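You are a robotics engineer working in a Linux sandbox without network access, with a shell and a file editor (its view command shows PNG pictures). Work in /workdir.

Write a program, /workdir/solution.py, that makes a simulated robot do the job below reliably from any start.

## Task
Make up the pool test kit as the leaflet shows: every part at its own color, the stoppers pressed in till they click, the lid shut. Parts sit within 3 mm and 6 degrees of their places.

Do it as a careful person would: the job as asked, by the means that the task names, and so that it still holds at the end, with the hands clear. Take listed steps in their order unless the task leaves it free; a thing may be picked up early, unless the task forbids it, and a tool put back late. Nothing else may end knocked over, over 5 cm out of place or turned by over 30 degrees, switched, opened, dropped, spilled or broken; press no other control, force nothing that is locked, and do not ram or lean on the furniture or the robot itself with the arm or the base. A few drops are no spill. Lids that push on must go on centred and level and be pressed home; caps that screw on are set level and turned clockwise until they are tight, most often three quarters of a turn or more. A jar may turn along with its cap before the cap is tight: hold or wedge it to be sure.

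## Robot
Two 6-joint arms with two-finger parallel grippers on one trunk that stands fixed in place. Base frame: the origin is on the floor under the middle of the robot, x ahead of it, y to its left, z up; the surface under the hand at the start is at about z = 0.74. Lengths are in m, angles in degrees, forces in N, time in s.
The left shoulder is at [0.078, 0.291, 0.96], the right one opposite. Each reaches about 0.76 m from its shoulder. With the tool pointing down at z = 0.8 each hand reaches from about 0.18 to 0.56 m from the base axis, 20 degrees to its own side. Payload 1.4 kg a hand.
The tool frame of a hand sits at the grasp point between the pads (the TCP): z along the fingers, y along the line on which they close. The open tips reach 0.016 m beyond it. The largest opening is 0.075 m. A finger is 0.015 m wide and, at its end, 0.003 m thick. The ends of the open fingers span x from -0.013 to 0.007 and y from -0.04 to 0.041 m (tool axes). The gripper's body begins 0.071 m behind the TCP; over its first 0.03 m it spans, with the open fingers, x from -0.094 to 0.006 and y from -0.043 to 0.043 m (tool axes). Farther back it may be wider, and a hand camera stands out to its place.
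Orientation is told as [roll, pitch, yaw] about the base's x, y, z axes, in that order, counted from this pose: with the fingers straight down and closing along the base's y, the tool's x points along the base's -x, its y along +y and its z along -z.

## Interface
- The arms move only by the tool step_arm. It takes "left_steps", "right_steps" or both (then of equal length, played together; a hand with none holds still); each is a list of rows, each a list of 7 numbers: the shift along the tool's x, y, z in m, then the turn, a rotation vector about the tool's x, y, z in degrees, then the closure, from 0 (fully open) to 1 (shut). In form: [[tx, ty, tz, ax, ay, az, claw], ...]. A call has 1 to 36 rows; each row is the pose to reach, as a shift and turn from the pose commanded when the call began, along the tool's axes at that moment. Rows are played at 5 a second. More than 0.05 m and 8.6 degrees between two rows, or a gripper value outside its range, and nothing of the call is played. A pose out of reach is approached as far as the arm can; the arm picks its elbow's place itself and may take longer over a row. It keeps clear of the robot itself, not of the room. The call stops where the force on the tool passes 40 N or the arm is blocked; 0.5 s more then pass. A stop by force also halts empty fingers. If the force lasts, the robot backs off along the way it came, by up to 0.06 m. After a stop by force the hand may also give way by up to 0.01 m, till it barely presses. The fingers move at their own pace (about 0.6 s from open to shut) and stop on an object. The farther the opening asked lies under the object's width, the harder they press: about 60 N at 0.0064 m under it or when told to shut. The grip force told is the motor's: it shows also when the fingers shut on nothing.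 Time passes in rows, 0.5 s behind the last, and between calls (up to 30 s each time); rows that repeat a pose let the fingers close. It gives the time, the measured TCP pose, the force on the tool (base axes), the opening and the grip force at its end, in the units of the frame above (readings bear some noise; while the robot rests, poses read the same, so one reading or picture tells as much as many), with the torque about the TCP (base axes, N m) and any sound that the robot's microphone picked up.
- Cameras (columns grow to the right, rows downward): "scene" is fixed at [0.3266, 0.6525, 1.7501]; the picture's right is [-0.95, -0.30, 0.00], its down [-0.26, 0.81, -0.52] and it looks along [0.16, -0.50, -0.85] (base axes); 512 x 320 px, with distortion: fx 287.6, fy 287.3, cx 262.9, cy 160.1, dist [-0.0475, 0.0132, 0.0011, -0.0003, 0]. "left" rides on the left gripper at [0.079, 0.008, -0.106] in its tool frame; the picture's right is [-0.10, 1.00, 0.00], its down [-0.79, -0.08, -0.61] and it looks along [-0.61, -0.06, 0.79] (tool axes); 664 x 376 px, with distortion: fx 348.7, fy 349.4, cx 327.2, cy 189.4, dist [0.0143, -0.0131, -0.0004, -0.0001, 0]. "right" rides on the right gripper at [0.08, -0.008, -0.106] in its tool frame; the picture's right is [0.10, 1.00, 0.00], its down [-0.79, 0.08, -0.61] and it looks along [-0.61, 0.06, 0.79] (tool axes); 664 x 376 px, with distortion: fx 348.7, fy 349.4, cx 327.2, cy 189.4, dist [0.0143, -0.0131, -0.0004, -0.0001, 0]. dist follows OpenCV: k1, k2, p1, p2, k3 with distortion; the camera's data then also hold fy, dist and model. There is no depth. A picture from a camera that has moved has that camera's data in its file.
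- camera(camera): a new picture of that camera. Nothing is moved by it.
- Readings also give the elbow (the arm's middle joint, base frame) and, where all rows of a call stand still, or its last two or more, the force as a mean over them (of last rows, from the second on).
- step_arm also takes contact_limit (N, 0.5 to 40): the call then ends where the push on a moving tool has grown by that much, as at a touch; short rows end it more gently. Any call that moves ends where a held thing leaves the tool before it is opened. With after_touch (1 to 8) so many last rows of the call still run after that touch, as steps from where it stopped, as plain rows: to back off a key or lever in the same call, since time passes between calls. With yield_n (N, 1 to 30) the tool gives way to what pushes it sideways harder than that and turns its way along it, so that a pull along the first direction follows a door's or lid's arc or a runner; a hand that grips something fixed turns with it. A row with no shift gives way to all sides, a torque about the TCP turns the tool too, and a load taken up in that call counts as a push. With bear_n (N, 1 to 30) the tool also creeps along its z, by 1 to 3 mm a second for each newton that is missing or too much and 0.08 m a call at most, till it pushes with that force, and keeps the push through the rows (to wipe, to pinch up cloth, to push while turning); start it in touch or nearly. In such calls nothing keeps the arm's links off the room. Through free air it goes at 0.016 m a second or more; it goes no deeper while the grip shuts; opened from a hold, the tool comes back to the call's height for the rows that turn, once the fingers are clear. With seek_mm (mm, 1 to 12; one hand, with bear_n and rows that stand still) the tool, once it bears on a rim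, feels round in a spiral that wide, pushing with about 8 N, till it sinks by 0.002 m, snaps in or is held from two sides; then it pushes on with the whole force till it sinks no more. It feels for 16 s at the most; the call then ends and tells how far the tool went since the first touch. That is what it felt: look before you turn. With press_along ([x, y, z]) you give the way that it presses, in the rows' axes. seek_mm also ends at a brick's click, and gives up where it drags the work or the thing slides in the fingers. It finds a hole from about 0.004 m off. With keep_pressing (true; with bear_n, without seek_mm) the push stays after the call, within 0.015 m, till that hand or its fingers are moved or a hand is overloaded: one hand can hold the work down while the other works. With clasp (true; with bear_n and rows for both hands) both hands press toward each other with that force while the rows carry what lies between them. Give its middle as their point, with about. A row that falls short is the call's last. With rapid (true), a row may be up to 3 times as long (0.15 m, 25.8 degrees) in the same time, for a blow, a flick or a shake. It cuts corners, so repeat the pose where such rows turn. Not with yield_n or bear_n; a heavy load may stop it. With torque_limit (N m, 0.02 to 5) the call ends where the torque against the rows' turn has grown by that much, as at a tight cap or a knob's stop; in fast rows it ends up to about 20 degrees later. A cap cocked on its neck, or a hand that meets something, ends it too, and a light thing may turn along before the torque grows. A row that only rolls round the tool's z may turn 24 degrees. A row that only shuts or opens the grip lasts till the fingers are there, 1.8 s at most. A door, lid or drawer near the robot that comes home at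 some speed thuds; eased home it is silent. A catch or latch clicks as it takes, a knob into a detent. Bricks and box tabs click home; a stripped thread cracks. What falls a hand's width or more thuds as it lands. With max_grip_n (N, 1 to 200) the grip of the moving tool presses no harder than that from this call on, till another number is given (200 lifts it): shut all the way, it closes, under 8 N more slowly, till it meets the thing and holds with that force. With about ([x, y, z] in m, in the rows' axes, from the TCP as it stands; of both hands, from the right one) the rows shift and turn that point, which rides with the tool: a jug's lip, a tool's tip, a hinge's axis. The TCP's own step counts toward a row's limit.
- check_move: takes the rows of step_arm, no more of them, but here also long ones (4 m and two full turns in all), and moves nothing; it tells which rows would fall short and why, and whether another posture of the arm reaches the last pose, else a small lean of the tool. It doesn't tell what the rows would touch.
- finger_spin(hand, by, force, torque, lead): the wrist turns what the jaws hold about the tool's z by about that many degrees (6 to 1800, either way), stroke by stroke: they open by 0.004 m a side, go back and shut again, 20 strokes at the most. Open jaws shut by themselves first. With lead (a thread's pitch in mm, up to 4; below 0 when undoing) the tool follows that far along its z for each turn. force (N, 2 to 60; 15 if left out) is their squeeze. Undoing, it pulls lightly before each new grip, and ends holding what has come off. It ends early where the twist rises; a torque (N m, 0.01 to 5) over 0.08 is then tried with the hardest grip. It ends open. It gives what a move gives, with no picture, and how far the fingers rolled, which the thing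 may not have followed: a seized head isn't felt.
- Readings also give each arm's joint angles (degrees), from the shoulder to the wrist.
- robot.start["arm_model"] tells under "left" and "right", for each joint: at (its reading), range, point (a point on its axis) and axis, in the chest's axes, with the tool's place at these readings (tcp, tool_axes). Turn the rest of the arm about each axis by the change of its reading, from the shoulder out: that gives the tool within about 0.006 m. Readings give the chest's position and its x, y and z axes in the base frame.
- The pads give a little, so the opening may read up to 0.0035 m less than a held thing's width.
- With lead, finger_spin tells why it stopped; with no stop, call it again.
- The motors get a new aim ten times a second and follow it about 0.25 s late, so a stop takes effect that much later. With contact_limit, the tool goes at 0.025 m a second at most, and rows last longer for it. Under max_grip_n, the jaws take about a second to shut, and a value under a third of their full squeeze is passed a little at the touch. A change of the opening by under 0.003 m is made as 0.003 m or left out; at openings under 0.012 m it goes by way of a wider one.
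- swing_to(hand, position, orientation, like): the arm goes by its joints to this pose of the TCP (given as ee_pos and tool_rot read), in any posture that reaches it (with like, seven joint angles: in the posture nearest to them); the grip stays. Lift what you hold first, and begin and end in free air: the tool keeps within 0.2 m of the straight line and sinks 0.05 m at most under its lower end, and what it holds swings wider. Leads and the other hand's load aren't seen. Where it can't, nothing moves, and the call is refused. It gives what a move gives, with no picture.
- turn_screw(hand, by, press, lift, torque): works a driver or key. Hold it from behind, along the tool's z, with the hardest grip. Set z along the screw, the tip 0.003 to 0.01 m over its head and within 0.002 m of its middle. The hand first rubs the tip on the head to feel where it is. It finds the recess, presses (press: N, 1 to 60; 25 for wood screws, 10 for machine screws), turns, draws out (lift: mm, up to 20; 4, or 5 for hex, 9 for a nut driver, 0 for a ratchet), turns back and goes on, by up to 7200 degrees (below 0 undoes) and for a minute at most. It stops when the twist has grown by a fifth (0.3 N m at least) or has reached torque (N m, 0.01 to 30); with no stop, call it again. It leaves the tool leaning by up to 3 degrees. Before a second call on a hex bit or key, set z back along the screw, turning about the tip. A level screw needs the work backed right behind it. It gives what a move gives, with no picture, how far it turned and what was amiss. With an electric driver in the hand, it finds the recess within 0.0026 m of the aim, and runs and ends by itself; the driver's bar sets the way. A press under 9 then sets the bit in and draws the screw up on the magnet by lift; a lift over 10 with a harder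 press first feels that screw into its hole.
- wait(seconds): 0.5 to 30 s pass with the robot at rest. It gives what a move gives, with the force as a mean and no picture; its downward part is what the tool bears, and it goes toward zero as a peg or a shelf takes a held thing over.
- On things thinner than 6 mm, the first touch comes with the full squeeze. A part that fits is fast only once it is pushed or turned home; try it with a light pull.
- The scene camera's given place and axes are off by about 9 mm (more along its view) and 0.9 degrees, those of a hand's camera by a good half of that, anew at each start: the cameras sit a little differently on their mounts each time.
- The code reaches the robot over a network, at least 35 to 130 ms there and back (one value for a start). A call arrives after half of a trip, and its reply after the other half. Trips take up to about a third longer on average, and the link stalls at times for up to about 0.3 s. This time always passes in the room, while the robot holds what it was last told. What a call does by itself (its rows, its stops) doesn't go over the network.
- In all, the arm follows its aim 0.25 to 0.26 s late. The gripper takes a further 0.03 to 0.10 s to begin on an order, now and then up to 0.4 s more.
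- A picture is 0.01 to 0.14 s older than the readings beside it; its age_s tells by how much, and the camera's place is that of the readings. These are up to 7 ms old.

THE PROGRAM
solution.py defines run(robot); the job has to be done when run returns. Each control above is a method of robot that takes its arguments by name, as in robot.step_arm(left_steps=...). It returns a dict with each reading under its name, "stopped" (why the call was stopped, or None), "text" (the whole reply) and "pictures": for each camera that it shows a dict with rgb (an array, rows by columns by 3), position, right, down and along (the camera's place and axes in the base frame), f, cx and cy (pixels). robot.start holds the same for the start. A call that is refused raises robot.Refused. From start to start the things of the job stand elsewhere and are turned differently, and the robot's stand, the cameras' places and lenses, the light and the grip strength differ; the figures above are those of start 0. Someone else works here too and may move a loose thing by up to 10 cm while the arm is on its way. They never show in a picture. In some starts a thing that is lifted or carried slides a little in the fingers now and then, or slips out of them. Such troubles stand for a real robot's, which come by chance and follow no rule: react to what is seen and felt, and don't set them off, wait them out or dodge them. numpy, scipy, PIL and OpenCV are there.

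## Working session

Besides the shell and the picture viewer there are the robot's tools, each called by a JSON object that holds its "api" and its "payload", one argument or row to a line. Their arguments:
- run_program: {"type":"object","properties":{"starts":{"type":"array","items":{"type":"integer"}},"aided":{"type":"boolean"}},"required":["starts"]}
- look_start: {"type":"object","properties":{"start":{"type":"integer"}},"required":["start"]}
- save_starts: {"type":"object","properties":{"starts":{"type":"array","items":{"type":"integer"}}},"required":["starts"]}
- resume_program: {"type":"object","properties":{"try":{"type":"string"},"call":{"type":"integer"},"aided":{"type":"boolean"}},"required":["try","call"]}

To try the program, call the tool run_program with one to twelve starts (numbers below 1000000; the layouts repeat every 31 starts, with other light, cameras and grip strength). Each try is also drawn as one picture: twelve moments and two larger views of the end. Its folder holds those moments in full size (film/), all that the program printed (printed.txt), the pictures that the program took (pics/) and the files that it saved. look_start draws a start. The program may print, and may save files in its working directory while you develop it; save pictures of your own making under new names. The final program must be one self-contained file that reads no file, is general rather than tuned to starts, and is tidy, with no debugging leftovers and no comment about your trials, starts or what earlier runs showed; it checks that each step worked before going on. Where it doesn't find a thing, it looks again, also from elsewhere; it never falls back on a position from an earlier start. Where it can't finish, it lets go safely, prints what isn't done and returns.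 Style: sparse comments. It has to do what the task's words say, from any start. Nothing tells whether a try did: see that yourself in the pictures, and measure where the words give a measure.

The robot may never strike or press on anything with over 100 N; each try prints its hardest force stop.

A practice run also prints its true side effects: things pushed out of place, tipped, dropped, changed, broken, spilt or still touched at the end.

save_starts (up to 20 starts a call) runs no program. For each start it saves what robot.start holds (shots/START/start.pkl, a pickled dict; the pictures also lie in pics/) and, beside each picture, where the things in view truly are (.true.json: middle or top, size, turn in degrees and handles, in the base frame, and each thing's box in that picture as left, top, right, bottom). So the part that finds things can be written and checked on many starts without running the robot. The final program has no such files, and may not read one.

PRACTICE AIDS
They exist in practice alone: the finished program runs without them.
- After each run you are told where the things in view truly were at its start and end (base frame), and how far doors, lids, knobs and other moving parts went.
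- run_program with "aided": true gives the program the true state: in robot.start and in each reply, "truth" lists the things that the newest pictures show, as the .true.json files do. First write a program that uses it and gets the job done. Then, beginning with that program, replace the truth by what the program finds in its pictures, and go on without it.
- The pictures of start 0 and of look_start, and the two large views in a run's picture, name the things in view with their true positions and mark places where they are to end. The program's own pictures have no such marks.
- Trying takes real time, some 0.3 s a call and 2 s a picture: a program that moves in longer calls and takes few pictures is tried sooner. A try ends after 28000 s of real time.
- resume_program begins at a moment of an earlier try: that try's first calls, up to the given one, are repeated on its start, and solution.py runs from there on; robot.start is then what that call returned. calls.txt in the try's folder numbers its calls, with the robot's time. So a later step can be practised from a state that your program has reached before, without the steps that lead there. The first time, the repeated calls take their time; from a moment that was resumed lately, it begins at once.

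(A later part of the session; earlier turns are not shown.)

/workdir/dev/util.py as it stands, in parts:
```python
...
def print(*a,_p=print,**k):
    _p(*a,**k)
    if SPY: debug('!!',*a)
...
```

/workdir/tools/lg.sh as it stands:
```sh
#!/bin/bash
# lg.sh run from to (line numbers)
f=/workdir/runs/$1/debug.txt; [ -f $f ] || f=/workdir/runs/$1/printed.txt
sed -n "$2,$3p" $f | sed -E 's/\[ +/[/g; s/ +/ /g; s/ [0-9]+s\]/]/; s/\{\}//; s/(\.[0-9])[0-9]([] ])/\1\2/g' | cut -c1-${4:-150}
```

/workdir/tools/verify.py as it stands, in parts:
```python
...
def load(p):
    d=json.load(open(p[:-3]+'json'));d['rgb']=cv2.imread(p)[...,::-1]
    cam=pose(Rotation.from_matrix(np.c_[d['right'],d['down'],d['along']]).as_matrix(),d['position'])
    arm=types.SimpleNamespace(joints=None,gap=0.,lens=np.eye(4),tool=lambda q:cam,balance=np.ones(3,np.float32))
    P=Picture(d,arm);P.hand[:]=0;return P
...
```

```bash
cd /workdir && cat src/e_space.py src/g_survey.py
```

```text
# ---------------------------------------------------------------- keeping clear of things

THINGS_TOP = 0.105


def table_solid(height=0.0):
    return solid(shift(z=TABLE), (0.1, -2, -0.2), (2, 2, height))


CROSSBAR = solid(np.eye(4), (-0.3, -0.43, 0.8), (0.162, 0.43, 0.852))
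KEEP_OUT = [solid(np.eye(4), (-0.3, -0.437, 0.794), (0.169, 0.437, 0.856))] + [
    solid(shift(*shoulder(side)), (-0.037, -0.057, -0.11), (0.077, 0.057, 0.005), True) for side in (1, -1)]
LINK_RADII = np.array([0.045, 0.035, 0.035, 0.035, 0.046, 0.04, 0.035, 0.035])


def link_points(arm, joints):
    """Points along the forearm and the wrist."""
    places = apply(arm.base, forward(arm.side, arm.true_joints(joints))[1])
    shares = np.array([[0, 1, 0, 0, 0], [0, 0.6, 0.4, 0, 0], [0, 0.4, 0.6, 0, 0], [0, 0.2, 0.8, 0, 0], [0, 0, 1, 0, 0],
                       [0, 0, 0.5, 0.5, 0], [0, 0, 0, 1, 0], [0, 0, 0, 0, 1]])
    return shares @ places


def arm_solids(arm, joints):
    hand = apply(arm.tool(joints), np.array([[0, 0, -0.01], [-0.06, 0, -0.07], [0.07, 0, -0.11]]))
    return [solid(shift(*point), [-0.052] * 3, [0.052] * 3, True) for point in [*link_points(arm, joints), *hand]]


def gap_to(arm, joints, spheres, solids):
    """The least gap that the arm and the spheres on its tool leave, for each row of joint readings."""
    points = np.concatenate([apply(arm.tool(joints), spheres[:, :3]), link_points(arm, joints)], -2)
    return clearance(points, np.r_[spheres[:, 3], LINK_RADII], solids)


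def gap_to_body(arm, joints, hand):
    """The robot keeps off its own body by its readings."""
    tools, places = forward(arm.side, joints)
    points = np.concatenate([apply(tools, hand[:, :3]), places[..., 2:, :]], -2)
    return clearance(points, np.r_[hand[:, 3], 0.05, 0.04, 0.04], KEEP_OUT)


def room_for(arm, joints, opening, solids):
    hand = hand_spheres(round(opening, 3))
    return np.minimum(gap_to(arm, joints, hand, solids), gap_to_body(arm, joints, hand))


def travel(start, end):
    return np.linalg.norm((end - start) * [1, 1, 0.8, 0.5, 0.5, 0.3], axis=-1)


def strain(joints):
    """A cost for postures in which the arm is hard to steer."""
    margin = np.degrees(joint_margin(joints))
    stretch = np.nan_to_num(-np.degrees(joints[..., 2]))
    return np.where(margin > 2, np.maximum(0, 8 - margin) / 4 + (np.maximum(0, stretch - 30) / 15) ** 2, np.inf)


def tucked(arm, heading, radius=0.22, height=1.02, tilt=rad(10)):
    place = shoulder(arm.side) + [radius * np.cos(heading), radius * np.sin(heading), height - 0.96]
    return arm.joints_for(pose(tool_axes(heading, tilt), place))


def home(arm):
    return tucked(arm, rad(25) * arm.side)


def route(arm, goal, groups, random):
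    """Waypoints that take the arm to `goal` with room to spare from each group of solids."""
    def rooms(path):
        return np.array([gap_to_body(arm, path, arm.hand())]
                        + [gap_to(arm, path, arm.spheres(), solids) for solids in groups])

    def stopovers(joints):
        tool = arm.tool(joints)
        inward = -np.array([np.cos(joints[0]), np.sin(joints[0]), 0])
        moved = [shift(*(back * inward + rise * UP)) @ tool
                 for back in (0, 0.05, 0.13) for rise in (0, 0.04, 0.1, 0.17) if back or rise]
        others = [*arm.joints_for(np.array(moved)), tucked(arm, joints[0]), tucked(arm, joints[0], 0.26, 1.1)]
        return [joints] + [q for q in others if joint_margin(q) > 0]

    legs = {}

    def is_free(start, end):
        key = start.tobytes() + end.tobytes()
        if key not in legs:
            path = np.linspace(start, end, 3 + int(travel(start, end) / 0.05))
            needed = np.minimum(ends[:, :1] + 0.04 * travel(arm.joints, path), ends[:, 1:] + 0.04 * travel(path, goal))
            legs[key] = np.all(rooms(path) > np.minimum(needed - 0.002, 0.018))
        return legs[key]

    def detour():
        """Grows random branches from both ends till they meet."""
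        trees = [[(end, q) for q in stopovers(end) if is_free(end, q)] or [(end,)] for end in (arm.joints, goal)]
        for k in range(1500):
            mine, others = trees[k % 2], trees[1 - k % 2]
            branch = mine[random.integers(len(mine))]
            tip = branch[-1] + random.normal(0, random.choice([0.06, 0.15, 0.3]), 6)
            if strain(tip) < np.inf and is_free(branch[-1], tip):
                mine.append((*branch, tip))
                other = min(others, key=lambda other: travel(other[-1], tip))
                if is_free(tip, other[-1]):
                    return (*mine[-1], *other[::-1])[::1 - 2 * (k % 2)]
        raise Trouble('no free way for the arm')

    ends = rooms(np.array([arm.joints, goal]))
    ways = [(arm.joints, a, b, goal) for a in stopovers(arm.joints) for b in stopovers(goal)]
    for way in sorted(ways, key=lambda way: sum(map(travel, way, way[1:]))):
        if is_free(*way[:2]) and is_free(*way[2:]) and is_free(*way[1:3]):
            return [end for start, end in zip(way, way[1:]) if end is not start]
    way, waypoints = detour(), []
    while len(way) > 1:
        way = way[max(k for k in range(1, len(way)) if k == 1 or is_free(way[0], way[k])):]
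        waypoints.append(way[0])
    return waypoints


# ---------------------------------------------------------------- the bench and how to look at it

SURVEYED = np.array([(x, y, TABLE + 0.035) for x in np.arange(0.18, 0.83, 0.04) for y in np.arange(-0.58, 0.61, 0.04)])


class Bench:
    def __init__(self, robot):
        self.arms = [Arm(robot, name) for name in ('left', 'right')]
        self.case, self.lid, self.lid_holder, self.free_depth = None, LID_OPEN, None, 0.24
        self.pictures = []
        self.random = np.random.default_rng(1)

    def other(self, arm):
        return self.arms[arm is self.arms[0]]

    def leaflet_space(self):
        """The back of the table, where the leaflet stands."""
        return solid(self.case, (self.free_depth, -0.08, 0), (0.6, 0.7, 0.32))

    def fixed_solids(self, arm, other_parked=False):
        other = self.other(arm)
        solids = arm_solids(other, home(other) if other_parked and not self.lid_holder else other.joints)
        if self.case is None:
            return solids + [solid(shift(z=TABLE), (0.38, -1, 0), (1, 1, 0.21))]
        return solids + case_solids(self.case) + lid_solids(self.case, self.lid) + [self.leaflet_space()]

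    def move(self, arm, goal):
        """Goes to these readings, over the heads of the things on the table."""
        if not np.isfinite(goal).all():
            raise Trouble(f'out of the {arm.name} arm\'s reach')
        arm.case_seen = None
        obstacles = [[CROSSBAR], self.fixed_solids(arm), [table_solid(THINGS_TOP - 0.015)]]
        arm.follow(route(arm, goal, obstacles, self.random))
        if np.linalg.norm(arm.miss(arm.tool(goal))) > 0.012:  # dev
            debug('missed', arm.miss(arm.tool(goal)) * 1e3, np.degrees(goal), extras(arm.reply))

    def park(self, arm):
        if arm is not self.lid_holder and travel(arm.joints, home(arm)) > 0.1:
            self.move(arm, home(arm))

    def look(self, arm):
        self.pictures.append(arm.look())
        return self.pictures[-1]

    def views(self, arm, target, nearest, farthest, count=700, solids=()):
        """Joint readings and camera poses from which `target` shows in the free part of the picture."""
        def between(low, high):
            return self.random.uniform(low, high, count)
        offset = target - shoulder(arm.side)
        axes = tool_axes(np.arctan2(offset[1], offset[0]) + between(-1.6, 1.6), between(-0.6, 0.9), between(-0.3, 0.3))
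        sight = unit(np.c_[between(-0.25, 0.25), between(-0.3, -0.12), np.ones(count)]) @ arm.lens[:3, :3].T
        local = arm.lens[:3, 3] + between(nearest, farthest)[:, None] * sight
        joints = arm.joints_for(pose(axes, target - np.einsum('nij,nj->ni', axes, local)))
        joints = joints[(strain(joints) < 1) & (joint_margin(joints) > rad(5)) & (abs(arm.tool(joints)[:, 1, 3]) < 0.6)]
        solids = [*solids, *self.fixed_solids(arm, not solids), table_solid(THINGS_TOP)]
        joints = joints[room_for(arm, joints, 0.0, solids) > 0.025]
        return joints, arm.tool(joints) @ arm.lens

    def screens(self):
        """The big things that can stand in a camera's way."""
        half = CASE_HALF[1]
        return [solid(lid_frame(self.case, self.lid), (-LID_LENGTH, -half, 0), (0, half, LID_DEPTH)), KEEP_OUT[0],
                *(arm_solids(self.lid_holder, self.lid_holder.joints) if self.lid_holder else ())]

    def first_look(self):
        for arm in self.arms:
            arm.set_gap(0)
            self.park(arm)
        for x, y in itertools.product((0.42, 0.3, 0.55), (0.1, -0.1, 0.3, -0.3)):
            arm, target = self.arms[y < 0], np.array([x, y, TABLE])
            joints, _ = self.views(arm, target, 0.35, 0.45)
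            if len(joints):
                self.park(self.other(arm))
                self.move(arm, joints[np.argmin(travel(arm.joints, joints))])
                fit = find_case(self.look(arm))
                if fit:
                    self.case = standing(*fit.pose[:2, 3], yaw_of(fit.pose))
                    return
        raise Stuck('the case was not found')

    def coverage(self, arm, cameras, points, sharp, screens):
        """How well each point (columns) shows from each camera pose (rows) of this arm, its fingers shut."""
        sample_picture = next(p for p in self.pictures if p.arm is arm)
        local = apply(inv(cameras), points)
        shown = sample_picture.shows(sample_picture.project(local, np.eye(4)))
        shown &= unhidden(cameras[:, None, :3, 3], points, screens or self.screens())
        return shown * np.minimum(sharp / np.linalg.norm(local, axis=-1), 1) ** 2

    def survey(self, points, pictures=(), sharp=0.42, most=12, screens=None):
        """Takes pictures until every point has been seen well from two directions."""
        def directions(cameras):
            return unit(cameras[:, None, :3, 3] - points).astype(np.float32)

        options = []
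        for arm in [self.other(self.lid_holder)] if self.lid_holder else self.arms:
            targets = points[self.random.permutation(len(points))[:12]]
            found = [self.views(arm, target, 0.6 * sharp, 0.5, 1800 // len(targets)) for target in targets]
            joints, cameras = (np.concatenate(column)[::2] for column in zip(*found))
            if len(joints):
                options.append([arm, joints, self.coverage(arm, cameras, points, sharp, screens), directions(cameras)])
        need, plan = np.full(len(points), 2.0), []

        def note(quality, direction):
            need[:] = np.maximum(need - quality, 0)
            for option in options:
                novelty = np.minimum(np.linalg.norm(option[3] - direction, axis=-1) / 0.4, 1)
                option[2] = option[2] * (1 - quality * (1 - novelty))

        for picture in pictures:
            camera = picture.camera[None]
            note(0.5 * self.coverage(picture.arm, camera, points, sharp, screens)[0], directions(camera)[0])
        while options and len(plan) < most:
            gains = [(np.minimum(option[2], need) * need).sum(1) for option in options]
            k = np.argmax([gain.max() for gain in gains])
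            if gains[k].max() < 0.02 * len(points):
                break
            arm, joints, quality, direction = (options[k][0], *(column[gains[k].argmax()] for column in options[k][1:]))
            plan.append((arm, joints))
            note(quality, direction)
        debug('survey', len(plan), (need > 0.5).mean(), (need > 1.2).mean())
        return [picture for arm in self.arms for picture in self.tour(arm, [q for a, q in plan if a is arm])]

    def tour(self, arm, views, claw=1.0):
        pictures = []
        if views:
            self.park(self.other(arm))
            arm.claw = claw
        while views:
            with contextlib.suppress(Trouble):
                self.move(arm, views.pop(np.argmin(travel(arm.joints, np.array(views)))))
            pictures.append(self.look(arm))
        return pictures

    def calibrate(self):
        sightings, fingers = [], {}
        wells = apply(self.case, np.array([well_centre(name) for name in ('teal', 'red', 'yellow', 'pink')]))
        for arm in self.arms:
            joints, cameras = self.views(arm, wells.mean(0), 0.22, 0.42, 3000)
            steep = unit(cameras[:, :3, 3] - wells.mean(0))[:, 2] > 0.62
            joints = joints[steep & unhidden(cameras[:, None, :3, 3], wells, self.screens()).all(1)]
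            chosen = [joints[np.argmin(travel(joints, np.median(joints, 0)))]]
            while len(chosen) < 9:
                chosen.append(joints[np.argmax(np.min([np.linalg.norm(joints - q, axis=1) for q in chosen], 0))])
            pictures = self.tour(arm, chosen[:1]) + self.tour(arm, chosen[1:], 0.0)
            fingers[arm] = fit_fingers(pictures)
            fits = [(picture, fit) for picture in pictures if (fit := find_case(picture))]
            debug(arm.name, len(joints), len(fits))
            if len(fits) < 3:
                raise Stuck(f'the {arm.name} hand does not see the case well enough')
            sightings += [(picture, inv(fit.pose) @ picture.camera, fit.information) for picture, fit in fits]
        self.case = calibrate(self.arms, sightings, self.case, fingers)
        for picture in self.pictures:
            picture.locate()
        self.balance_colours()

    def balance_colours(self):
        plate = apply(self.case, np.array([(0.028, y, PLATE) for y in (-0.091, -0.043, 0.003, 0.049, 0.095)]))
        for arm in self.arms:
            seen = [(p, p.project(plate)) for p in self.pictures if p.arm is arm and unit(p.eye - plate[2])[2] > 0.55]
            colours = np.concatenate([sample(p.rgb, pixels)[p.shows(pixels)] for p, pixels in seen])
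            arm.balance = (200 / np.median(colours, 0)).astype(np.float32)
```

```bash
cd /workdir && n=$(grep -n "!! brown" runs/067_start91/debug.txt | head -1 | cut -d: -f1); tools/lg.sh 067_start91 $((n-62)) $((n+2)) 135 | grep -v "^\[[0-9]*\] case"
```

```text
[228] held 0.528 66 0.343 [-1.9 -0.6 -0.0 -7.3 -7.0 1.6] true [0.389, -0.434, 0.898] tilt 0 z [0.85, 0.946]
[228] plan 0.305 entry 0.0 own 0.0 station 0 1
[232] held 0.552 69 0.792 [-3.2 -0.1 -0.1 -2.9 3.2 0.8] true [0.538, -0.093, 0.838] tilt 0 z [0.79, 0.886]
[232] rel [-1.0 0.5 45.7 4.3 5.8 -3.1]
[235] held 0.568 71 0.917 [-2.7 -0.1 -0.1 -2.8 -0.8 0.7] true [0.539, -0.093, 0.823] tilt 0 z [0.774, 0.871]
[235] rel [-0.4 -0.5 30.2 -3. -2.5 1.2]
[236] dab (0, 0) [0.8 1.7 -7.3] [0.3 0.7 0.3]
[237] down [-2.8 -0.2 0.9] [-1.2 -0.7 2.1]
[242] done 0.745 [(67, np.int64(89))] [0.8 -0.2 -0.2 -8.8 16.7 0.0] true [0.542, -0.091, 0.792] tilt 0 z [0.744, 0.8]
[242] plan 9.397 entry 5.314 own 3.7 station 0 1
[242] brown right tilt 55.0 0.026 lid True open 0.05
[247] tab 0.0 18
[249] led 0.0 [-4.6 1.4 -1.9] [1.9 -0.3 -0.2] 
[252] seen 0.713 67 [2.9 4.6 -3.2 -2.8 -0.8 2.8]
[255] seen 0.667 72 [-0.1 0.2 0.3 -0.2 0.2 -0.3]
[256] gap 24.8 [-2. -0.9 1.1]
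[259] held 0.495 52 0.086 [-1.3 0.1 -3.1 0.2 4.9 0.1 ] true [0.712, -0.093, 0.899] tilt 0 z [0.85, 0.947]
[261] raised 0.0 [0.1 -1.0 0.9 ] [-3.4 2.1 -1.2] 
[263] released 
[265] plan 0.319 entry 0.0 own 0.0 station 0 1
[269] held 0.505 53 0.069 [-0.8 -1.0 -3.2 -6.8 3.5 0.7] true [0.537, -0.037, 0.839] tilt 1 z [0.791, 0.888]
[269] rel [0.3 -0.4 45.8 -1.8 2.3 -1.1 ]
[272] held 0.505 53 -0.012 [0.0 -1.1 -3.2 -5.0 1.2 0.0] true [0.536, -0.038, 0.821] tilt 1 z [0.773, 0.8]
[272] rel [-0.3 -1.3 28.0 -4.4 -1.3 5.0]
[273] dab (0, 0) [3.3 2.0 -2.9] [-0.8 -1.7 1.4]
[274] dab (0, 0) [1.7 2.5 -3.1] [0.1 0. 1.3]
[275] dab (-1.7, 0) [3.2 1.2 -3.5] [0.1 1.5 3.3]
[276] dab (1.7, 0) [0.7 0.7 -2.9 ] [1.5 2. 1.4]
[277] dab (0, 1.5) [1.2 0.6 -3.3] [-1.5 -1.6 1.1]
[278] dab (0, -1.5) [-0.1 -1.4 -2.9] [0.4 1. 1.6]
[279] dab (-2.5, 1.7) [4.2 1.1 -3.3] [-0.2 0.5 1.6]
[280] dab (2.5, -1.7) [-2.0 -0.0 -2.3] [1.8 2.9 1.1]
[281] dab (2.5, 1.7) [-1.2 2.1 -2.3] [0.9 -0.3 1.7]
[282] dab (-2.5, -1.7) [0.2 -2.1 -2.8 ] [-1.8 -1. 1. ]
[283] dab (-4, 0) [3.8 -0.6 -3.0] [0.3 -0.1 1.2]
[284] dab (4, 0) [-2.7 0.8 -2.3] [-0.1 0.1 1.3]
[288] held 0.533 56 0.128 [-1.4 -0.9 -3.1 -4.4 6.8 0.2 ] true [0.533, -0.038, 0.838] tilt 1 z [0.79, 0.887]
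[288] rel [-3.5 -1.7 46.1 5.5 -6.2 -6.4 ]
[290] held 0.505 53 0.043 [-0.7 -1.1 -3.0 -6.2 3.2 0.5] true [0.533, -0.038, 0.839] tilt 1 z [0.79, 0.887]
[290] rel [-2.8 -1.9 46.2 3.7 -9.9 -6.4]
[293] held 0.533 56 -0.001 [-0.7 -1.2 -3.0 -8.1 3.4 1.0] true [0.535, -0.036, 0.824] tilt 2 z [0.775, 0.872]
[293] rel [-0.9 -1.6 30.4 -7.6 -2.2 -5.0]
[294] dab (0, 0) [3.6 2.4 -2.7] [-0.3 0.3 1.7]
[295] dab (0, 0) [2.6 2.8 -2.8] [2.4 2.8 0.4]
[296] dab (-1.7, 0) [3.0 -0.2 -3.1] [1.9 3.6 -0.2]
[297] dab (1.7, 0) [-0.1 1.4 -2.8] [0.5 1. 1.7]
[298] dab (0, 1.5) [1.4 0.7 -2.7] [0.6 0.4 1.2]
[299] dab (0, -1.5) [-1.6 -2.1 -2.9] [-1.5 -2.1 2. ]
[300] dab (-2.5, 1.7) [4.5 0.8 -3.0] [-4.1 -4.5 2.3]
[301] dab (2.5, -1.7) [-1.9 -0.5 -2.4] [-1.4 -1.7 1.5]
[302] dab (2.5, 1.7) [-0.5 3.4 -2.5] [0.8 1. 1.9]
[303] dab (-2.5, -1.7) [0.3 -2.2 -2.6] [-1.2 -0.4 1.1]
[304] dab (-4, 0) [3.4 -1.3 -3.2] [0.1 -1. 1.1]
[305] dab (4, 0) [-3.6 1.4 -2.3] [0.9 1.2 1.8]
[319] !! brown: it did not go in.
[322] held 0.848 84 0.557 [-6.7 -0.1 -2.9 -0.9 36.3 0.1] true [0.349, -0.002, 0.973] tilt 70 z [0.939, 1.007]
[322] plan 0.759 entry 0.0 own 0.0 station 0 1
```

```bash
cd /workdir && n=$(grep -n "!! brown" runs/067_start91/debug.txt | head -1 | cut -d: -f1); tools/lg.sh 067_start91 $((n+2)) $((n+22)) 135 | grep -v "^\[[0-9]*\] case"; cd tools; python3 - <<'E'
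import pickle,numpy as np
L=pickle.load(open('/workdir/runs/067_start91/log.pkl','rb'))
for n,k,kw,r in L['moves']:
    if n in(236,237,271,273,276,278,327,328,329,330,331,332): print(n,k,r['right_ee_pos'],r['right_tool_rot'],r['right_joint angles'],r['right_contact_force'],r['stopped'],[k for k in r if 'reach' in k])
E
grep -c . /workdir/runs/067_start91/debug.txt; cd /workdir; for f in runs/06[2-7]_*/debug.txt; do awk -v f=${f:5:11} '/ dab /{n++} / (left|right) tilt /{if(n>5)printf "%s %s %s dabs %d\n",f,name,t,n; n=0; name=$3" "$4; t=$6" "$7}' $f; done
```

```text
[322] plan 0.759 entry 0.0 own 0.0 station 0 1
[326] held 0.457 48 0.119 [-1.7 0.8 -2.7 5.9 5.2 -0.8] true [0.538, -0.042, 0.838] tilt 1 z [0.79, 0.887]
[326] rel [6.5 2.2 45.8 4.0 -33.3 -0.3]
[329] held 0.449 48 0.118 [-0.4 1.1 -0.8 12.2 2.3 -2.5] true [0.539, -0.046, 0.823] tilt 3 z [0.774, 0.872]
[329] rel [1.7 1.4 32.1 11.7 -5.6 -0.1]
[330] dab (0, 0) [3.2 1.6 -0.9] [-0.1 -0.4 2.9]
[331] dab (0, 0) [3.1 1.4 -1.4] [0. -0.1 3.5]
[332] dab (-1.7, 0) [2.4 1.5 -1.3] [0.7 0.3 2.5]
[333] dab (1.7, 0) [2.0 0.6 -1.1] [-0.1 0.1 2.1]
[334] dab (0, 1.5) [0.7 0.2 -0.7] [0.2 0. 1.8]
[335] dab (0, -1.5) [1.8 1.9 -0.7] [4.1 0. 2. ]
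[336] dab (-2.5, 1.7) [-1.0 3.5 -1.1] [-8.4 -2.4 2.5]
[337] dab (2.5, -1.7) [2.6 -1.2 -0.7] [-0.3 0.2 2.6]
[338] dab (2.5, 1.7) [-0.8 -1.1 -0.6] [4.1 0.5 2.1]
[339] dab (-2.5, -1.7) [1.6 1.7 -1.3] [-1.3 -0.6 1.1]
[340] dab (-4, 0) [1.1 3. -1.1] [0.5 -0.8 1.8]
[341] dab (4, 0) [-0.7 -3.5 -1. ] [-0.5 0.5 1.4]
[344] watcher 0.354 0.667 [-0.0 0.2 0.0]
[346] held 0.457 48 0.193 [-1.8 1. -2.1 11.2 -4.6 -2.3] true [0.537, -0.053, 0.839] tilt 4 z [0.79, 0.889]
236 step_arm [0.5393, -0.0872, 0.819] [0.2, -31.5, 37.8] [22.5, 45.1, 0.0, 81.6, 22.7, 81.9, -13.2] [0.3, 0.7, 0.3] None []
237 step_arm [0.5414, -0.088, 0.8008] [0.1, -31.9, 37.5] [22.3, 47.0, 0.0, 83.0, 19.0, 82.0, -13.0] [-1.2, -0.7, 2.1] None []
271 wait [0.5327, -0.0304, 0.8617] [6.6, -56.5, -36.8] [41.0, 48.5, 0.0, 73.7, 30.2, 141.8, 60.7] [0.6, 0.5, -0.6] None []
273 step_arm [0.5358, -0.0289, 0.8556] [8.6, -56.6, -39.0] [41.0, 49.3, 0.0, 73.9, 28.5, 141.9, 61.4] [-0.8, -1.7, 1.4] None []
276 step_arm [0.5331, -0.0294, 0.8559] [8.6, -57.0, -38.9] [41.2, 48.7, 0.0, 75.2, 27.9, 142.3, 61.4] [1.5, 2.0, 1.4] None []
278 step_arm [0.5326, -0.0315, 0.8559] [8.4, -56.7, -38.7] [40.9, 48.3, 0.0, 75.8, 27.7, 141.9, 61.2] [0.4, 1.0, 1.6] None []
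327 step_arm [0.5382, -0.0446, 0.8595] [0.3, -55.5, 78.1] [17.7, 44.1, 0.0, 82.8, 17.7, 44.0, -45.1] [-2.2, -0.2, -1.1] None []
328 wait [0.5382, -0.0447, 0.8595] [0.3, -55.5, 78.1] [17.7, 44.1, 0.0, 82.8, 17.7, 44.0, -45.1] [-1.2, 0.2, -0.6] None []
330 step_arm [0.5404, -0.0449, 0.8512] [-2.0, -55.8, 79.9] [17.7, 44.5, 0.0, 84.4, 14.5, 44.4, -45.4] [-0.1, -0.4, 2.9] None []
331 step_arm [0.5402, -0.0455, 0.8508] [-2.1, -56.0, 80.0] [17.6, 44.5, 0.0, 84.7, 14.1, 44.2, -45.4] [0.0, -0.1, 3.5] None []
332 step_arm [0.5397, -0.0447, 0.8512] [-2.2, -55.6, 80.2] [17.8, 44.5, 0.0, 84.4, 14.8, 44.6, -45.6] [0.7, 0.3, 2.5] None []
530
062_start70 block right 35.0 0.028 dabs 7
065_start72 block right 15.0 0.028 dabs 7
066_start74 tube right 50.0 0.025 dabs 13
066_start83 block right 30.0 0.028 dabs 11
066_start84 block right 15.0 0.028 dabs 7
067_start86 block right 15.0 0.028 dabs 7
067_start87 block right 25.0 0.028 dabs 11
067_start91 brown right 55.0 0.026 dabs 37
067_start91 tube right 40.0 0.025 dabs 13
```

```bash
cd /workdir && cat src/f_arm.py | sed -n 1,175p
```

```text
# ---------------------------------------------------------------- the arms

# The error model's terms and how large they may be: the stand's height and lean and the joints' sag,
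# shared by both arms; then for each arm its joints' zeros, its camera's mount and its own mount.
SAG = rad([0.05, 0.07, 0.41, 0.95])
SHARED_SPREAD = np.r_[0.01, rad([1, 1, 0.03, 0.1, 0.15, 0.3])]
ARM_SPREAD = np.r_[[rad(2)] * 6, [0.006] * 3, [rad(0.6)] * 3, [0.001] * 3, [rad(0.1)] * 3]
JOINT_PLAY = rad([0.12, 0.04, 0.04, 0.05, 0.08, 0.08])
# How far each joint stays behind its command: always, and for each N m that gravity puts on it.
FRICTION, LOAD_FRICTION = rad([0.14, 0.07, 0.19, 0.14, 0.2, 0.18]), rad([0, 0.03, 0, 0.075, 0, 0])
STIFFNESS = np.array([80, 80, 80, 15, 15, 15])
CHANCE_MISS = sigmas(3, 0.6)


def in_steps(poses, stride, swing=rad(4)):
    """Short steps along the straight lines through the poses, with a rest at the end."""
    steps = []
    for start, end in zip(poses, poses[1:]):
        change = six_of(inv(start) @ end)
        count = int(max(np.linalg.norm(change[:3]) / stride, np.linalg.norm(change[3:]) / swing)) + 1
        steps += [start @ step(change * (k + 1) / count) for k in range(count)]
    return steps + steps[-1:]


class Arm:
    def __init__(self, robot, name):
        self.robot, self.name = robot, name
        self.side = 1 if name == 'left' else -1
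        self.read(robot.start)
        data = robot.start['pictures'][name]
        axes = Rotation.from_matrix(np.c_[data['right'], data['down'], data['along']]).as_matrix()
        self.given_lens = inv(forward(self.side, self.joints)[0]) @ pose(axes, data['position'])
        self.set_errors(np.zeros(len(SHARED_SPREAD)), np.zeros(len(ARM_SPREAD)))
        self.claw, self.aim = 1 - self.gap / WIDEST, self.reading()
        self.balance = np.ones(3, np.float32)
        self.load, self.weight, self.way_out, self.sounds = np.zeros((0, 4)), 0.0, [], ''
        self.shunned, self.case_seen = [], None

    def set_errors(self, shared, own):
        chest, mount = shift(z=0.96), shift(*shoulder(self.side))
        self.base = chest @ step([0, 0, *shared[:3], 0]) @ inv(chest) @ mount @ step(own[12:]) @ inv(mount)
        self.sag = np.r_[0, SAG + shared[3:], 0]
        self.zeros = own[:6]
        self.lens = self.given_lens @ step(own[6:12])

    def read(self, reply):
        def value(key):
            return np.array(reply[f'{self.name}_{key}'], float)
        a = value('joint angles')
        told = rad([-self.side * a[0], a[1], a[3] - 90, a[4], self.side * (a[5] - 90), -self.side * a[6]])
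        roll, pitch, yaw = rad(value('tool_rot'))
        solved = inverse(self.side, pose(tool_axes(yaw, -pitch, roll), value('ee_pos')))
        self.joints = (told + solved) / 2 if np.all(abs(solved - told) < rad(0.5)) else told
        self.gap, self.force, self.reply = float(value('finger_gap')), value('contact_force'), reply

    def true_joints(self, joints):
        return joints + self.zeros + self.sag * gravity_torques(self.side, joints)

    def tool(self, joints=None):
        """Where the tool truly is at these readings."""
        return self.base @ forward(self.side, self.true_joints(self.joints if joints is None else joints))[0]

    def joints_for(self, tool):
        joints = inverse(self.side, inv(self.base) @ tool) - self.zeros
        return joints - self.sag * gravity_torques(self.side, joints)

    def reading(self):
        return forward(self.side, self.joints)[0]

    def hand(self):
        return hand_spheres(round(max(self.gap, (1 - self.claw) * WIDEST), 3))

    def spheres(self):
        return np.r_[self.hand(), self.load]

    def send(self, aims, **options):
        """Commands these poses, which are told as the readings are, one a row."""
        aims = in_steps([self.aim, *aims], 0.048, rad(8.3))[:-1]
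        for first in range(0, len(aims), 36):
            rows = [six_of(inv(self.aim) @ aim) for aim in aims[first:first + 36]]
            rows = [[*map(float, row[:3]), *map(float, np.degrees(row[3:])), float(self.claw)] for row in rows]
            try:
                self.read(self.robot.step_arm(**{f'{self.name}_steps': rows}, **options))
            except self.robot.Refused as reason:
                self.aim = self.reading()
                raise Trouble(f'a move was refused: {reason}') from None
            self.sounds += str(self.reply.get('heard') or '')
            self.aim = aims[first + len(rows) - 1]
            short = any('out of reach' in key for key in self.reply)
            if self.reply['stopped'] or short and np.linalg.norm((self.aim - self.reading())[:3, 3]) > 0.006:
                self.aim = self.reading()
                self.shunned.append(self.tool())
                raise Trouble(f'the {self.name} arm was stopped: {self.reply["stopped"] or "out of reach"}')

    def play(self, path, touching=False, **options):
        """Runs through joint readings, aiming ahead of them by what friction and the load will take."""
        path, leads = np.array(path), [0]
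        bands = FRICTION + LOAD_FRICTION * abs(gravity_torques(self.side, path))
        for change, band in zip(np.diff([self.joints, *path], axis=0), bands):
            leads.append(np.clip(leads[-1] + 5 * change, -band, band))
        tools = forward(self.side, path)[0]
        levers = (forward(self.side, path[:, None] + 1e-5 * np.eye(6))[0][..., 2, 3] - tools[:, 2, 3:]) / 1e-5
        self.send(forward(self.side, path + leads[1:] + self.weight * levers / STIFFNESS)[0], **options)
        if len(path) > 3 and not touching:
            miss = six_of(inv(tools[-1]) @ self.reading())
            self.aim = self.aim @ step(0.25 * np.clip(miss, -CHANCE_MISS, CHANCE_MISS))

    def between(self, start, end, stride=0.04, swing=rad(7)):
        """Readings from start to end, the last steps shorter."""
        tools = forward(self.side, np.linspace(start, end, 9))[0]
        steps = [six_of(inv(a) @ b) for a, b in zip(tools, tools[1:])]
        count = 8 * max(max(np.linalg.norm(s[:3]) / stride, np.linalg.norm(s[3:]) / swing) for s in steps)
        if count <= 1:
            return [end]
        weights = np.r_[0.5, np.ones(int(np.ceil(count - 1))), 0.5]
        return list(start + (np.cumsum(weights) / weights.sum())[:, None] * (end - start))

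    def follow(self, waypoints, **options):
        path, last = [], self.joints
        for joints in waypoints:
            path += self.between(last, joints) + [joints]
            last = joints
        if path:
            self.play(path, **options)

    def glide(self, tools, stride=0.015, **options):
        """Goes through true tool poses in straight lines."""
        joints = self.joints_for(np.array(in_steps([self.tool(), *tools], stride)))
        if not np.isfinite(joints).all():
            raise Trouble(f'out of the {self.name} arm\'s reach')
        self.play(joints, **options)

    def miss(self, tool, point=np.zeros(3)):
        """How far this point of the tool is from where it should be."""
        return apply(tool, point) - apply(self.tool(), point)

    def settle(self, tool, tolerance, point=np.zeros(3), tries=3):
        """Corrects for what was left of the last move."""
        extra = np.zeros(3)
        for _ in range(tries):
            if np.linalg.norm(self.miss(tool, point) * [1, 1, 0.5]) > tolerance:
                self.glide([shift(*extra) @ tool])
                extra += 0.6 * self.miss(tool, point)

    def ease(self):
        """Ends a push by aiming at where the tool is."""
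        self.send(in_steps([self.aim, self.reading()], 0.015))

    def set_gap(self, gap, **options):
        self.claw = float(np.clip(1 - gap / WIDEST, 0, 1))
        self.send([self.aim] * 2, **options)

    def look(self):
        self.read(self.robot.wait(seconds=0.7))
        return Picture(self.robot.camera(camera=self.name)['pictures'][self.name], self)


def fit_fingers(pictures):
    """The tool's pose as its own camera sees the wide open fingers, and its covariance."""
    gap = max(picture.gap for picture in pictures)
    pictures = [picture for picture in pictures if picture.gap > gap - 0.0005]
    blend = copy.copy(pictures[0])
    blend.rgb = np.percentile([p.rgb for p in pictures], 75, axis=0).astype(np.uint8)
    gap, outline, brighter = np.mean([p.gap for p in pictures]), Outline(), (0.7, 0.7, 0.7)
    for sign in (1, -1):
        corners = [(FINGER_FRONT + (FINGER_TIP - z) / 100, sign * (gap / 2 + finger_cut(z)[1]), z)
                   for z in (0.015, -0.0113, -0.04)]
        for start, end in zip(corners, corners[1:]):
            outline.line(start, end, (0, sign, 0), brighter, 0.001)
        tip = [(FINGER_FRONT, sign * (gap / 2 + y), FINGER_TIP) for y in (0.001, 0.0013, 0.0016)]
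        outline.add(tip, (0, 1, 0), UP, brighter)
    fit = best_fit(Fit(blend, blend.tool @ shift(x, y), ARM_SPREAD[6:12], lambda _: outline.array(), known_step,
                       np.zeros_like(blend.hand), (30, 15, 7, 3, 2, 1.5), 0.2)
                   for x, y in itertools.product((0, 0.005, -0.005), repeat=2))
    debug(' fingers', fit.hits, fit.tried, fit.swell)
```

```bash
cd /workdir && n=$(grep -n "!! brown" runs/067_start91/debug.txt | head -1 | cut -d: -f1); tools/lg.sh 067_start91 $((n-48)) $((n+40)) 135 | grep -E "case|side|watch|done|down" | sed -n 1,40p; n=$(grep -n "tube right" runs/067_start91/debug.txt | head -1 | cut -d: -f1); tools/lg.sh 067_start91 $((n)) $((n+36)) 135 | grep -v dab; n=$(grep -n "tube right" runs/066_start74/debug.txt | head -1 | cut -d: -f1); tools/lg.sh 066_start74 $((n)) $((n+36)) 135 | grep -v dab
```

```text
[269] case right 0.0 0 [0. 0. 0. 0. 0. 0.]
[272] case right 0.0 0 [0. 0. 0. 0. 0. 0.]
[288] case right 0.0 0 [0. 0. 0. 0. 0. 0.]
[290] case right 0.0 0 [0. 0. 0. 0. 0. 0.]
[293] case right 0.0 0 [0. 0. 0. 0. 0. 0.]
[326] case right 0.941 80 [0.3 -0.3 -0.6 -0.5 0.6 1.9]
[329] case right 0.929 104 [1.0 -1.3 -0.2 -2.6 0.3 0.9]
[344] watcher 0.354 0.667 [-0.0 0.2 0.0]
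[346] case right 0.908 89 [1.5 -1.4 0.3 -2.2 -0.1 0.7]
[348] case left 1.0 77 [-1.3 -0.5 -0.1 1.1 1.8 1.2]
[348] side 0.592 45 0.006 [-9.2 -0.4 -1.6 -3.4 90.5 0.1]
[349] watcher 0.312 0.667 [-0.2 0.0 0.1 ]
[351] case right 0.939 92 [1.1 -1.1 0.0 -2.5 0.4 1.4]
[353] case left 0.867 157 [-0.4 0.0 0.0 0.8 2.9 4.1]
[353] side 0.848 67 -0.174 [-5.0 -0.0 -1.7 1.4 7.1 -0.0]
[356] case right 0.935 101 [1.4 -1.3 -0.0 -2.2 0.3 0.3]
[358] case left 0.8 147 [-0.3 0.1 0.0 1.0 3.2 4.5]
[358] side 0.836 61 -0.151 [0.2 -0.0 0.1 0.4 -15.7 0. ]
[498] tube right tilt 40.0 0.025 lid False open 0.049
[502] seen 0.574 62 [-5.8 0.0 -0.9 -1.3 1.4 -1. ]
[505] seen 0.584 73 [5.3 3.5 -1.0 -2.8 -3.8 3.9]
[507] gap 24.1 [-1.7 0. 0.9]
[510] held 0.592 74 -0.028 [-2.2 -0.6 -1.0 -13.3 14.9 3.9] true [0.664, -0.265, 0.888] tilt 1 z [0.85, 0.926]
[510] plan 0.132 entry 0.0 own 0.0 station 0 1
[514] held 0.608 76 0.303 [-1.9 -1.2 -0.8 -12.5 3.0 2.7] true [0.482, -0.043, 0.828] tilt 0 z [0.79, 0.867]
[514] case right 0.917 66 [-1.1 0.4 -0.3 -4.2 2.2 4.2]
[514] rel [0.5 -0.6 45.8 7.4 -10.9 -3.8 ]
[517] held 0.648 81 0.156 [-2.1 -1.3 -0.7 -13.9 3.2 3.2 ] true [0.481, -0.044, 0.811] tilt 1 z [0.773, 0.8]
[517] case right 0.856 89 [-0.8 0.4 -0.5 -4.7 2.5 3.5]
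[517] rel [-2.3 -2.3 28.9 -9.6 7.5 -1.8]
[532] watcher 0.286 0.667 [-0.0 0.2 0.1]
[534] held 0.656 82 0.676 [-2.5 -1.0 -1.0 -12.3 17.3 2.9] true [0.477, -0.044, 0.827] tilt 1 z [0.789, 0.866]
[534] case right 0.944 67 [-0.5 -0.2 -0.1 -4.6 2.1 1.9]
[536] case left 0.882 30 [-0.9 -0.5 0.3 1. 1.1 0.8]
[536] side 0.938 61 0.037 [-9.7 -1.3 1.2 -7.8 28.6 0.1]
[536] held 0.704 88 0.089 [0.5 -0.6 -0.8 -10.9 -6.7 2.9] true [0.477, -0.044, 0.827] tilt 1 z [0.789, 0.866]
[536] rel [-11.0 -0.5 46.3 11.2 5.8 -0.0]
[539] held 0.728 91 0.166 [0.5 -0.6 -0.8 -8.7 -10.0 2.3] true [0.487, -0.041, 0.812] tilt 0 z [0.774, 0.8]
[539] case right 0.916 76 [0.1 -1.2 -0.4 -5.4 2.6 -0.3]
[541] case left 0.892 33 [-0.6 -0.5 0.5 0.6 1.3 1.8]
[541] side 0.909 30 0.087 [-0.1 0.1 -0.1 -0.0 -11.7 -0. ]
[541] held 0.752 94 0.117 [0.5 -0.6 -0.3 -8.9 -8.1 2.4] true [0.487, -0.041, 0.812] tilt 0 z [0.774, 0.8]
[541] rel [-0.6 0.6 30.8 3.4 -13.5 3.1]
[371] tube right tilt 50.0 0.025 lid True open 0.049
[375] tab 0.0 18
[377] led 0.0 [-2.8 1.0 -1.0] [0.5 0.9 0.7] 
[380] seen 0.712 74 [-5.1 -1.8 -0.1 0.3 -0.7 -1.2 ]
[383] seen 0.713 87 [3.1 2.6 -0.2 -1.4 -0.9 -0.5]
[385] gap 23.8 [-2.5 -1.1 0.6]
[388] held 0.684 80 0.703 [-1.4 -0.3 -1.7 -4.7 5.1 1.0] true [0.668, -0.15, 0.887] tilt 1 z [0.848, 0.925]
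[390] raised 0.0 [-0.4 -0.1 0.7] [-2.2 1.5 -0.4] 
[392] released 
[394] plan 0.045 entry 0.0 own 0.0 station 0 1
[398] held 0.615 72 0.397 [-1.4 -0.7 -1.6 -8.2 6.5 1.7] true [0.434, -0.093, 0.827] tilt 0 z [0.788, 0.865]
[398] case right 0.936 44 [-0.0 -1.1 -0.3 -4.5 3.6 0.5]
[398] rel [1.2 -0.1 44.7 -3.8 -0.8 0.8]
[401] held 0.607 71 0.485 [-1.4 -0.6 -1.6 -6.4 6.8 1.1] true [0.432, -0.094, 0.812] tilt 1 z [0.774, 0.851]
[401] case right 0.932 69 [0.1 -1.0 -0.2 -3.5 4.1 -0.8]
[401] rel [-0.9 0.0 30.6 1.4 -0.1 -0.4]
[416] watcher 0.246 0.667 [0.0 0.2 0.1]
[418] held 0.632 74 0.421 [-2.1 -0.7 -1.6 -8.7 13.4 1.8] true [0.428, -0.096, 0.825] tilt 1 z [0.787, 0.864]
[418] case right 0.909 50 [-0.1 -0.7 -0.2 -3.8 3.9 0.4]
[420] case left 1.0 45 [-1.6 -1.2 0.5 1.3 1.8 -5.5]
[420] side 0.8 28 -0.1 [-9.2 0.0 0.4 -3.1 47.9 0.0]
[420] held 0.634 71 0.062 [-1.2 -0.4 -1.8 -2.8 -0.2 0.5] true [0.428, -0.096, 0.825] tilt 1 z [0.787, 0.864]
[420] rel [-13.2 -0.6 44.0 11.2 20.8 1.0]
[421] watcher 0.307 0.667 [-0.0 0.2 0.1]
[423] held 0.696 78 0.142 [-1.0 -0.4 -1.8 -5.3 -0.6 1.2] true [0.429, -0.096, 0.826] tilt 1 z [0.787, 0.864]
```

```bash
cd /workdir && cat final.sh && ./final.sh && wc -l solution.py && cp solution.py snap/final_068.py && grep -n -i -E "debug|draw\(|# dev|truth|pickle|open\(|spy|skip|traceback|start [0-9]|trial" solution.py | head; awk 'length>120' solution.py | wc -l; sed -n 1,60p solution.py; grep -n "#" solution.py | grep -v "# ----" | cut -c1-150
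```

```text
#!/bin/bash
cd /workdir; cat src/*.py | grep -vE '^ *(debug|draw)\(|# dev$' | python3 -c "import sys;sys.stdout.write(sys.stdin.read().rstrip()+'\n')" > ${1:-solution.py}; python3 tools/lint.py ${1:-solution.py}
undefined []
unused local outline 749 {'glare'}
2642 lines
2642 solution.py
2553:    def withdraw(self):
2642:    job.withdraw()
0
"""Makes up the pool test kit in the leaflet's order and shuts its lid.

Both arms first calibrate themselves on the case's colour rings. Each part is then found
with the hand cameras, measured in the fingers, felt into its place and checked there.
Lengths are in metres unless marked mm; the world frame is level, with the table at TABLE.
"""
import contextlib
import copy
import functools
import itertools

import cv2
import numpy as np
from scipy.optimize import least_squares
from scipy.spatial.transform import Rotation

MM = 0.001
TABLE = 0.74
UP = np.array([0.0, 0.0, 1.0])
rad = np.radians


class Trouble(Exception):
    """A step did not work out and may be tried again."""


class Stuck(Exception):
    """The job cannot go on."""


# ---------------------------------------------------------------- poses

def pose(rotation=np.eye(3), position=(0, 0, 0)):
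    matrix = np.zeros(np.broadcast_shapes(np.shape(rotation)[:-2], np.shape(position)[:-1]) + (4, 4))
    matrix[..., :3, :3], matrix[..., :3, 3], matrix[..., 3, 3] = rotation, position, 1
    return matrix


def turn(vector):
    return cv2.Rodrigues(np.array(vector, float))[0]


def step(six):
    return pose(turn(six[3:]), six[:3])


def six_of(matrix):
    return np.r_[matrix[:3, 3], Rotation.from_matrix(matrix[:3, :3]).as_rotvec()]


def shift(x=0.0, y=0.0, z=0.0):
    return pose(position=(x, y, z))


def standing(x, y, yaw=0.0, z=TABLE):
    return pose(turn([0, 0, yaw]), (x, y, z))


def inv(matrix):
    return np.linalg.inv(matrix)
223:# Cuts through a finger, in mm: height along the tool's z, far edge in x, thickness.
433:# How far to search for edges in each round of a fit, in pixels.
439:# Its frame lies on the table under its middle, x toward the hinge.
448:# Each well's x, y and its ring's outer radius in mm, and the ring's colour beside PLATE_RGB.
576:# Each paint's log red and log blue over green, and its usual log brightness, with the plate as white.
631:    # How far above its seat it may be let go, and the cost of that.
1200:# The error model's terms and how large they may be: the stand's height and lean and the joints' sag,
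1201:# shared by both arms; then for each arm its joints' zeros, its camera's mount and its own mount.
1206:# How far each joint stays behind its command: always, and for each N m that gravity puts on it.
1961:# How well a part's pose in the tool is known: across the pads, along them, and along them once it may have slid.
2160:# Where to dab a part down, in mm along and across the fingers' plane, until it finds its way in.
2164:# A hand that leans more than this hardly sees the seat, and shoves the case along when it presses.
```

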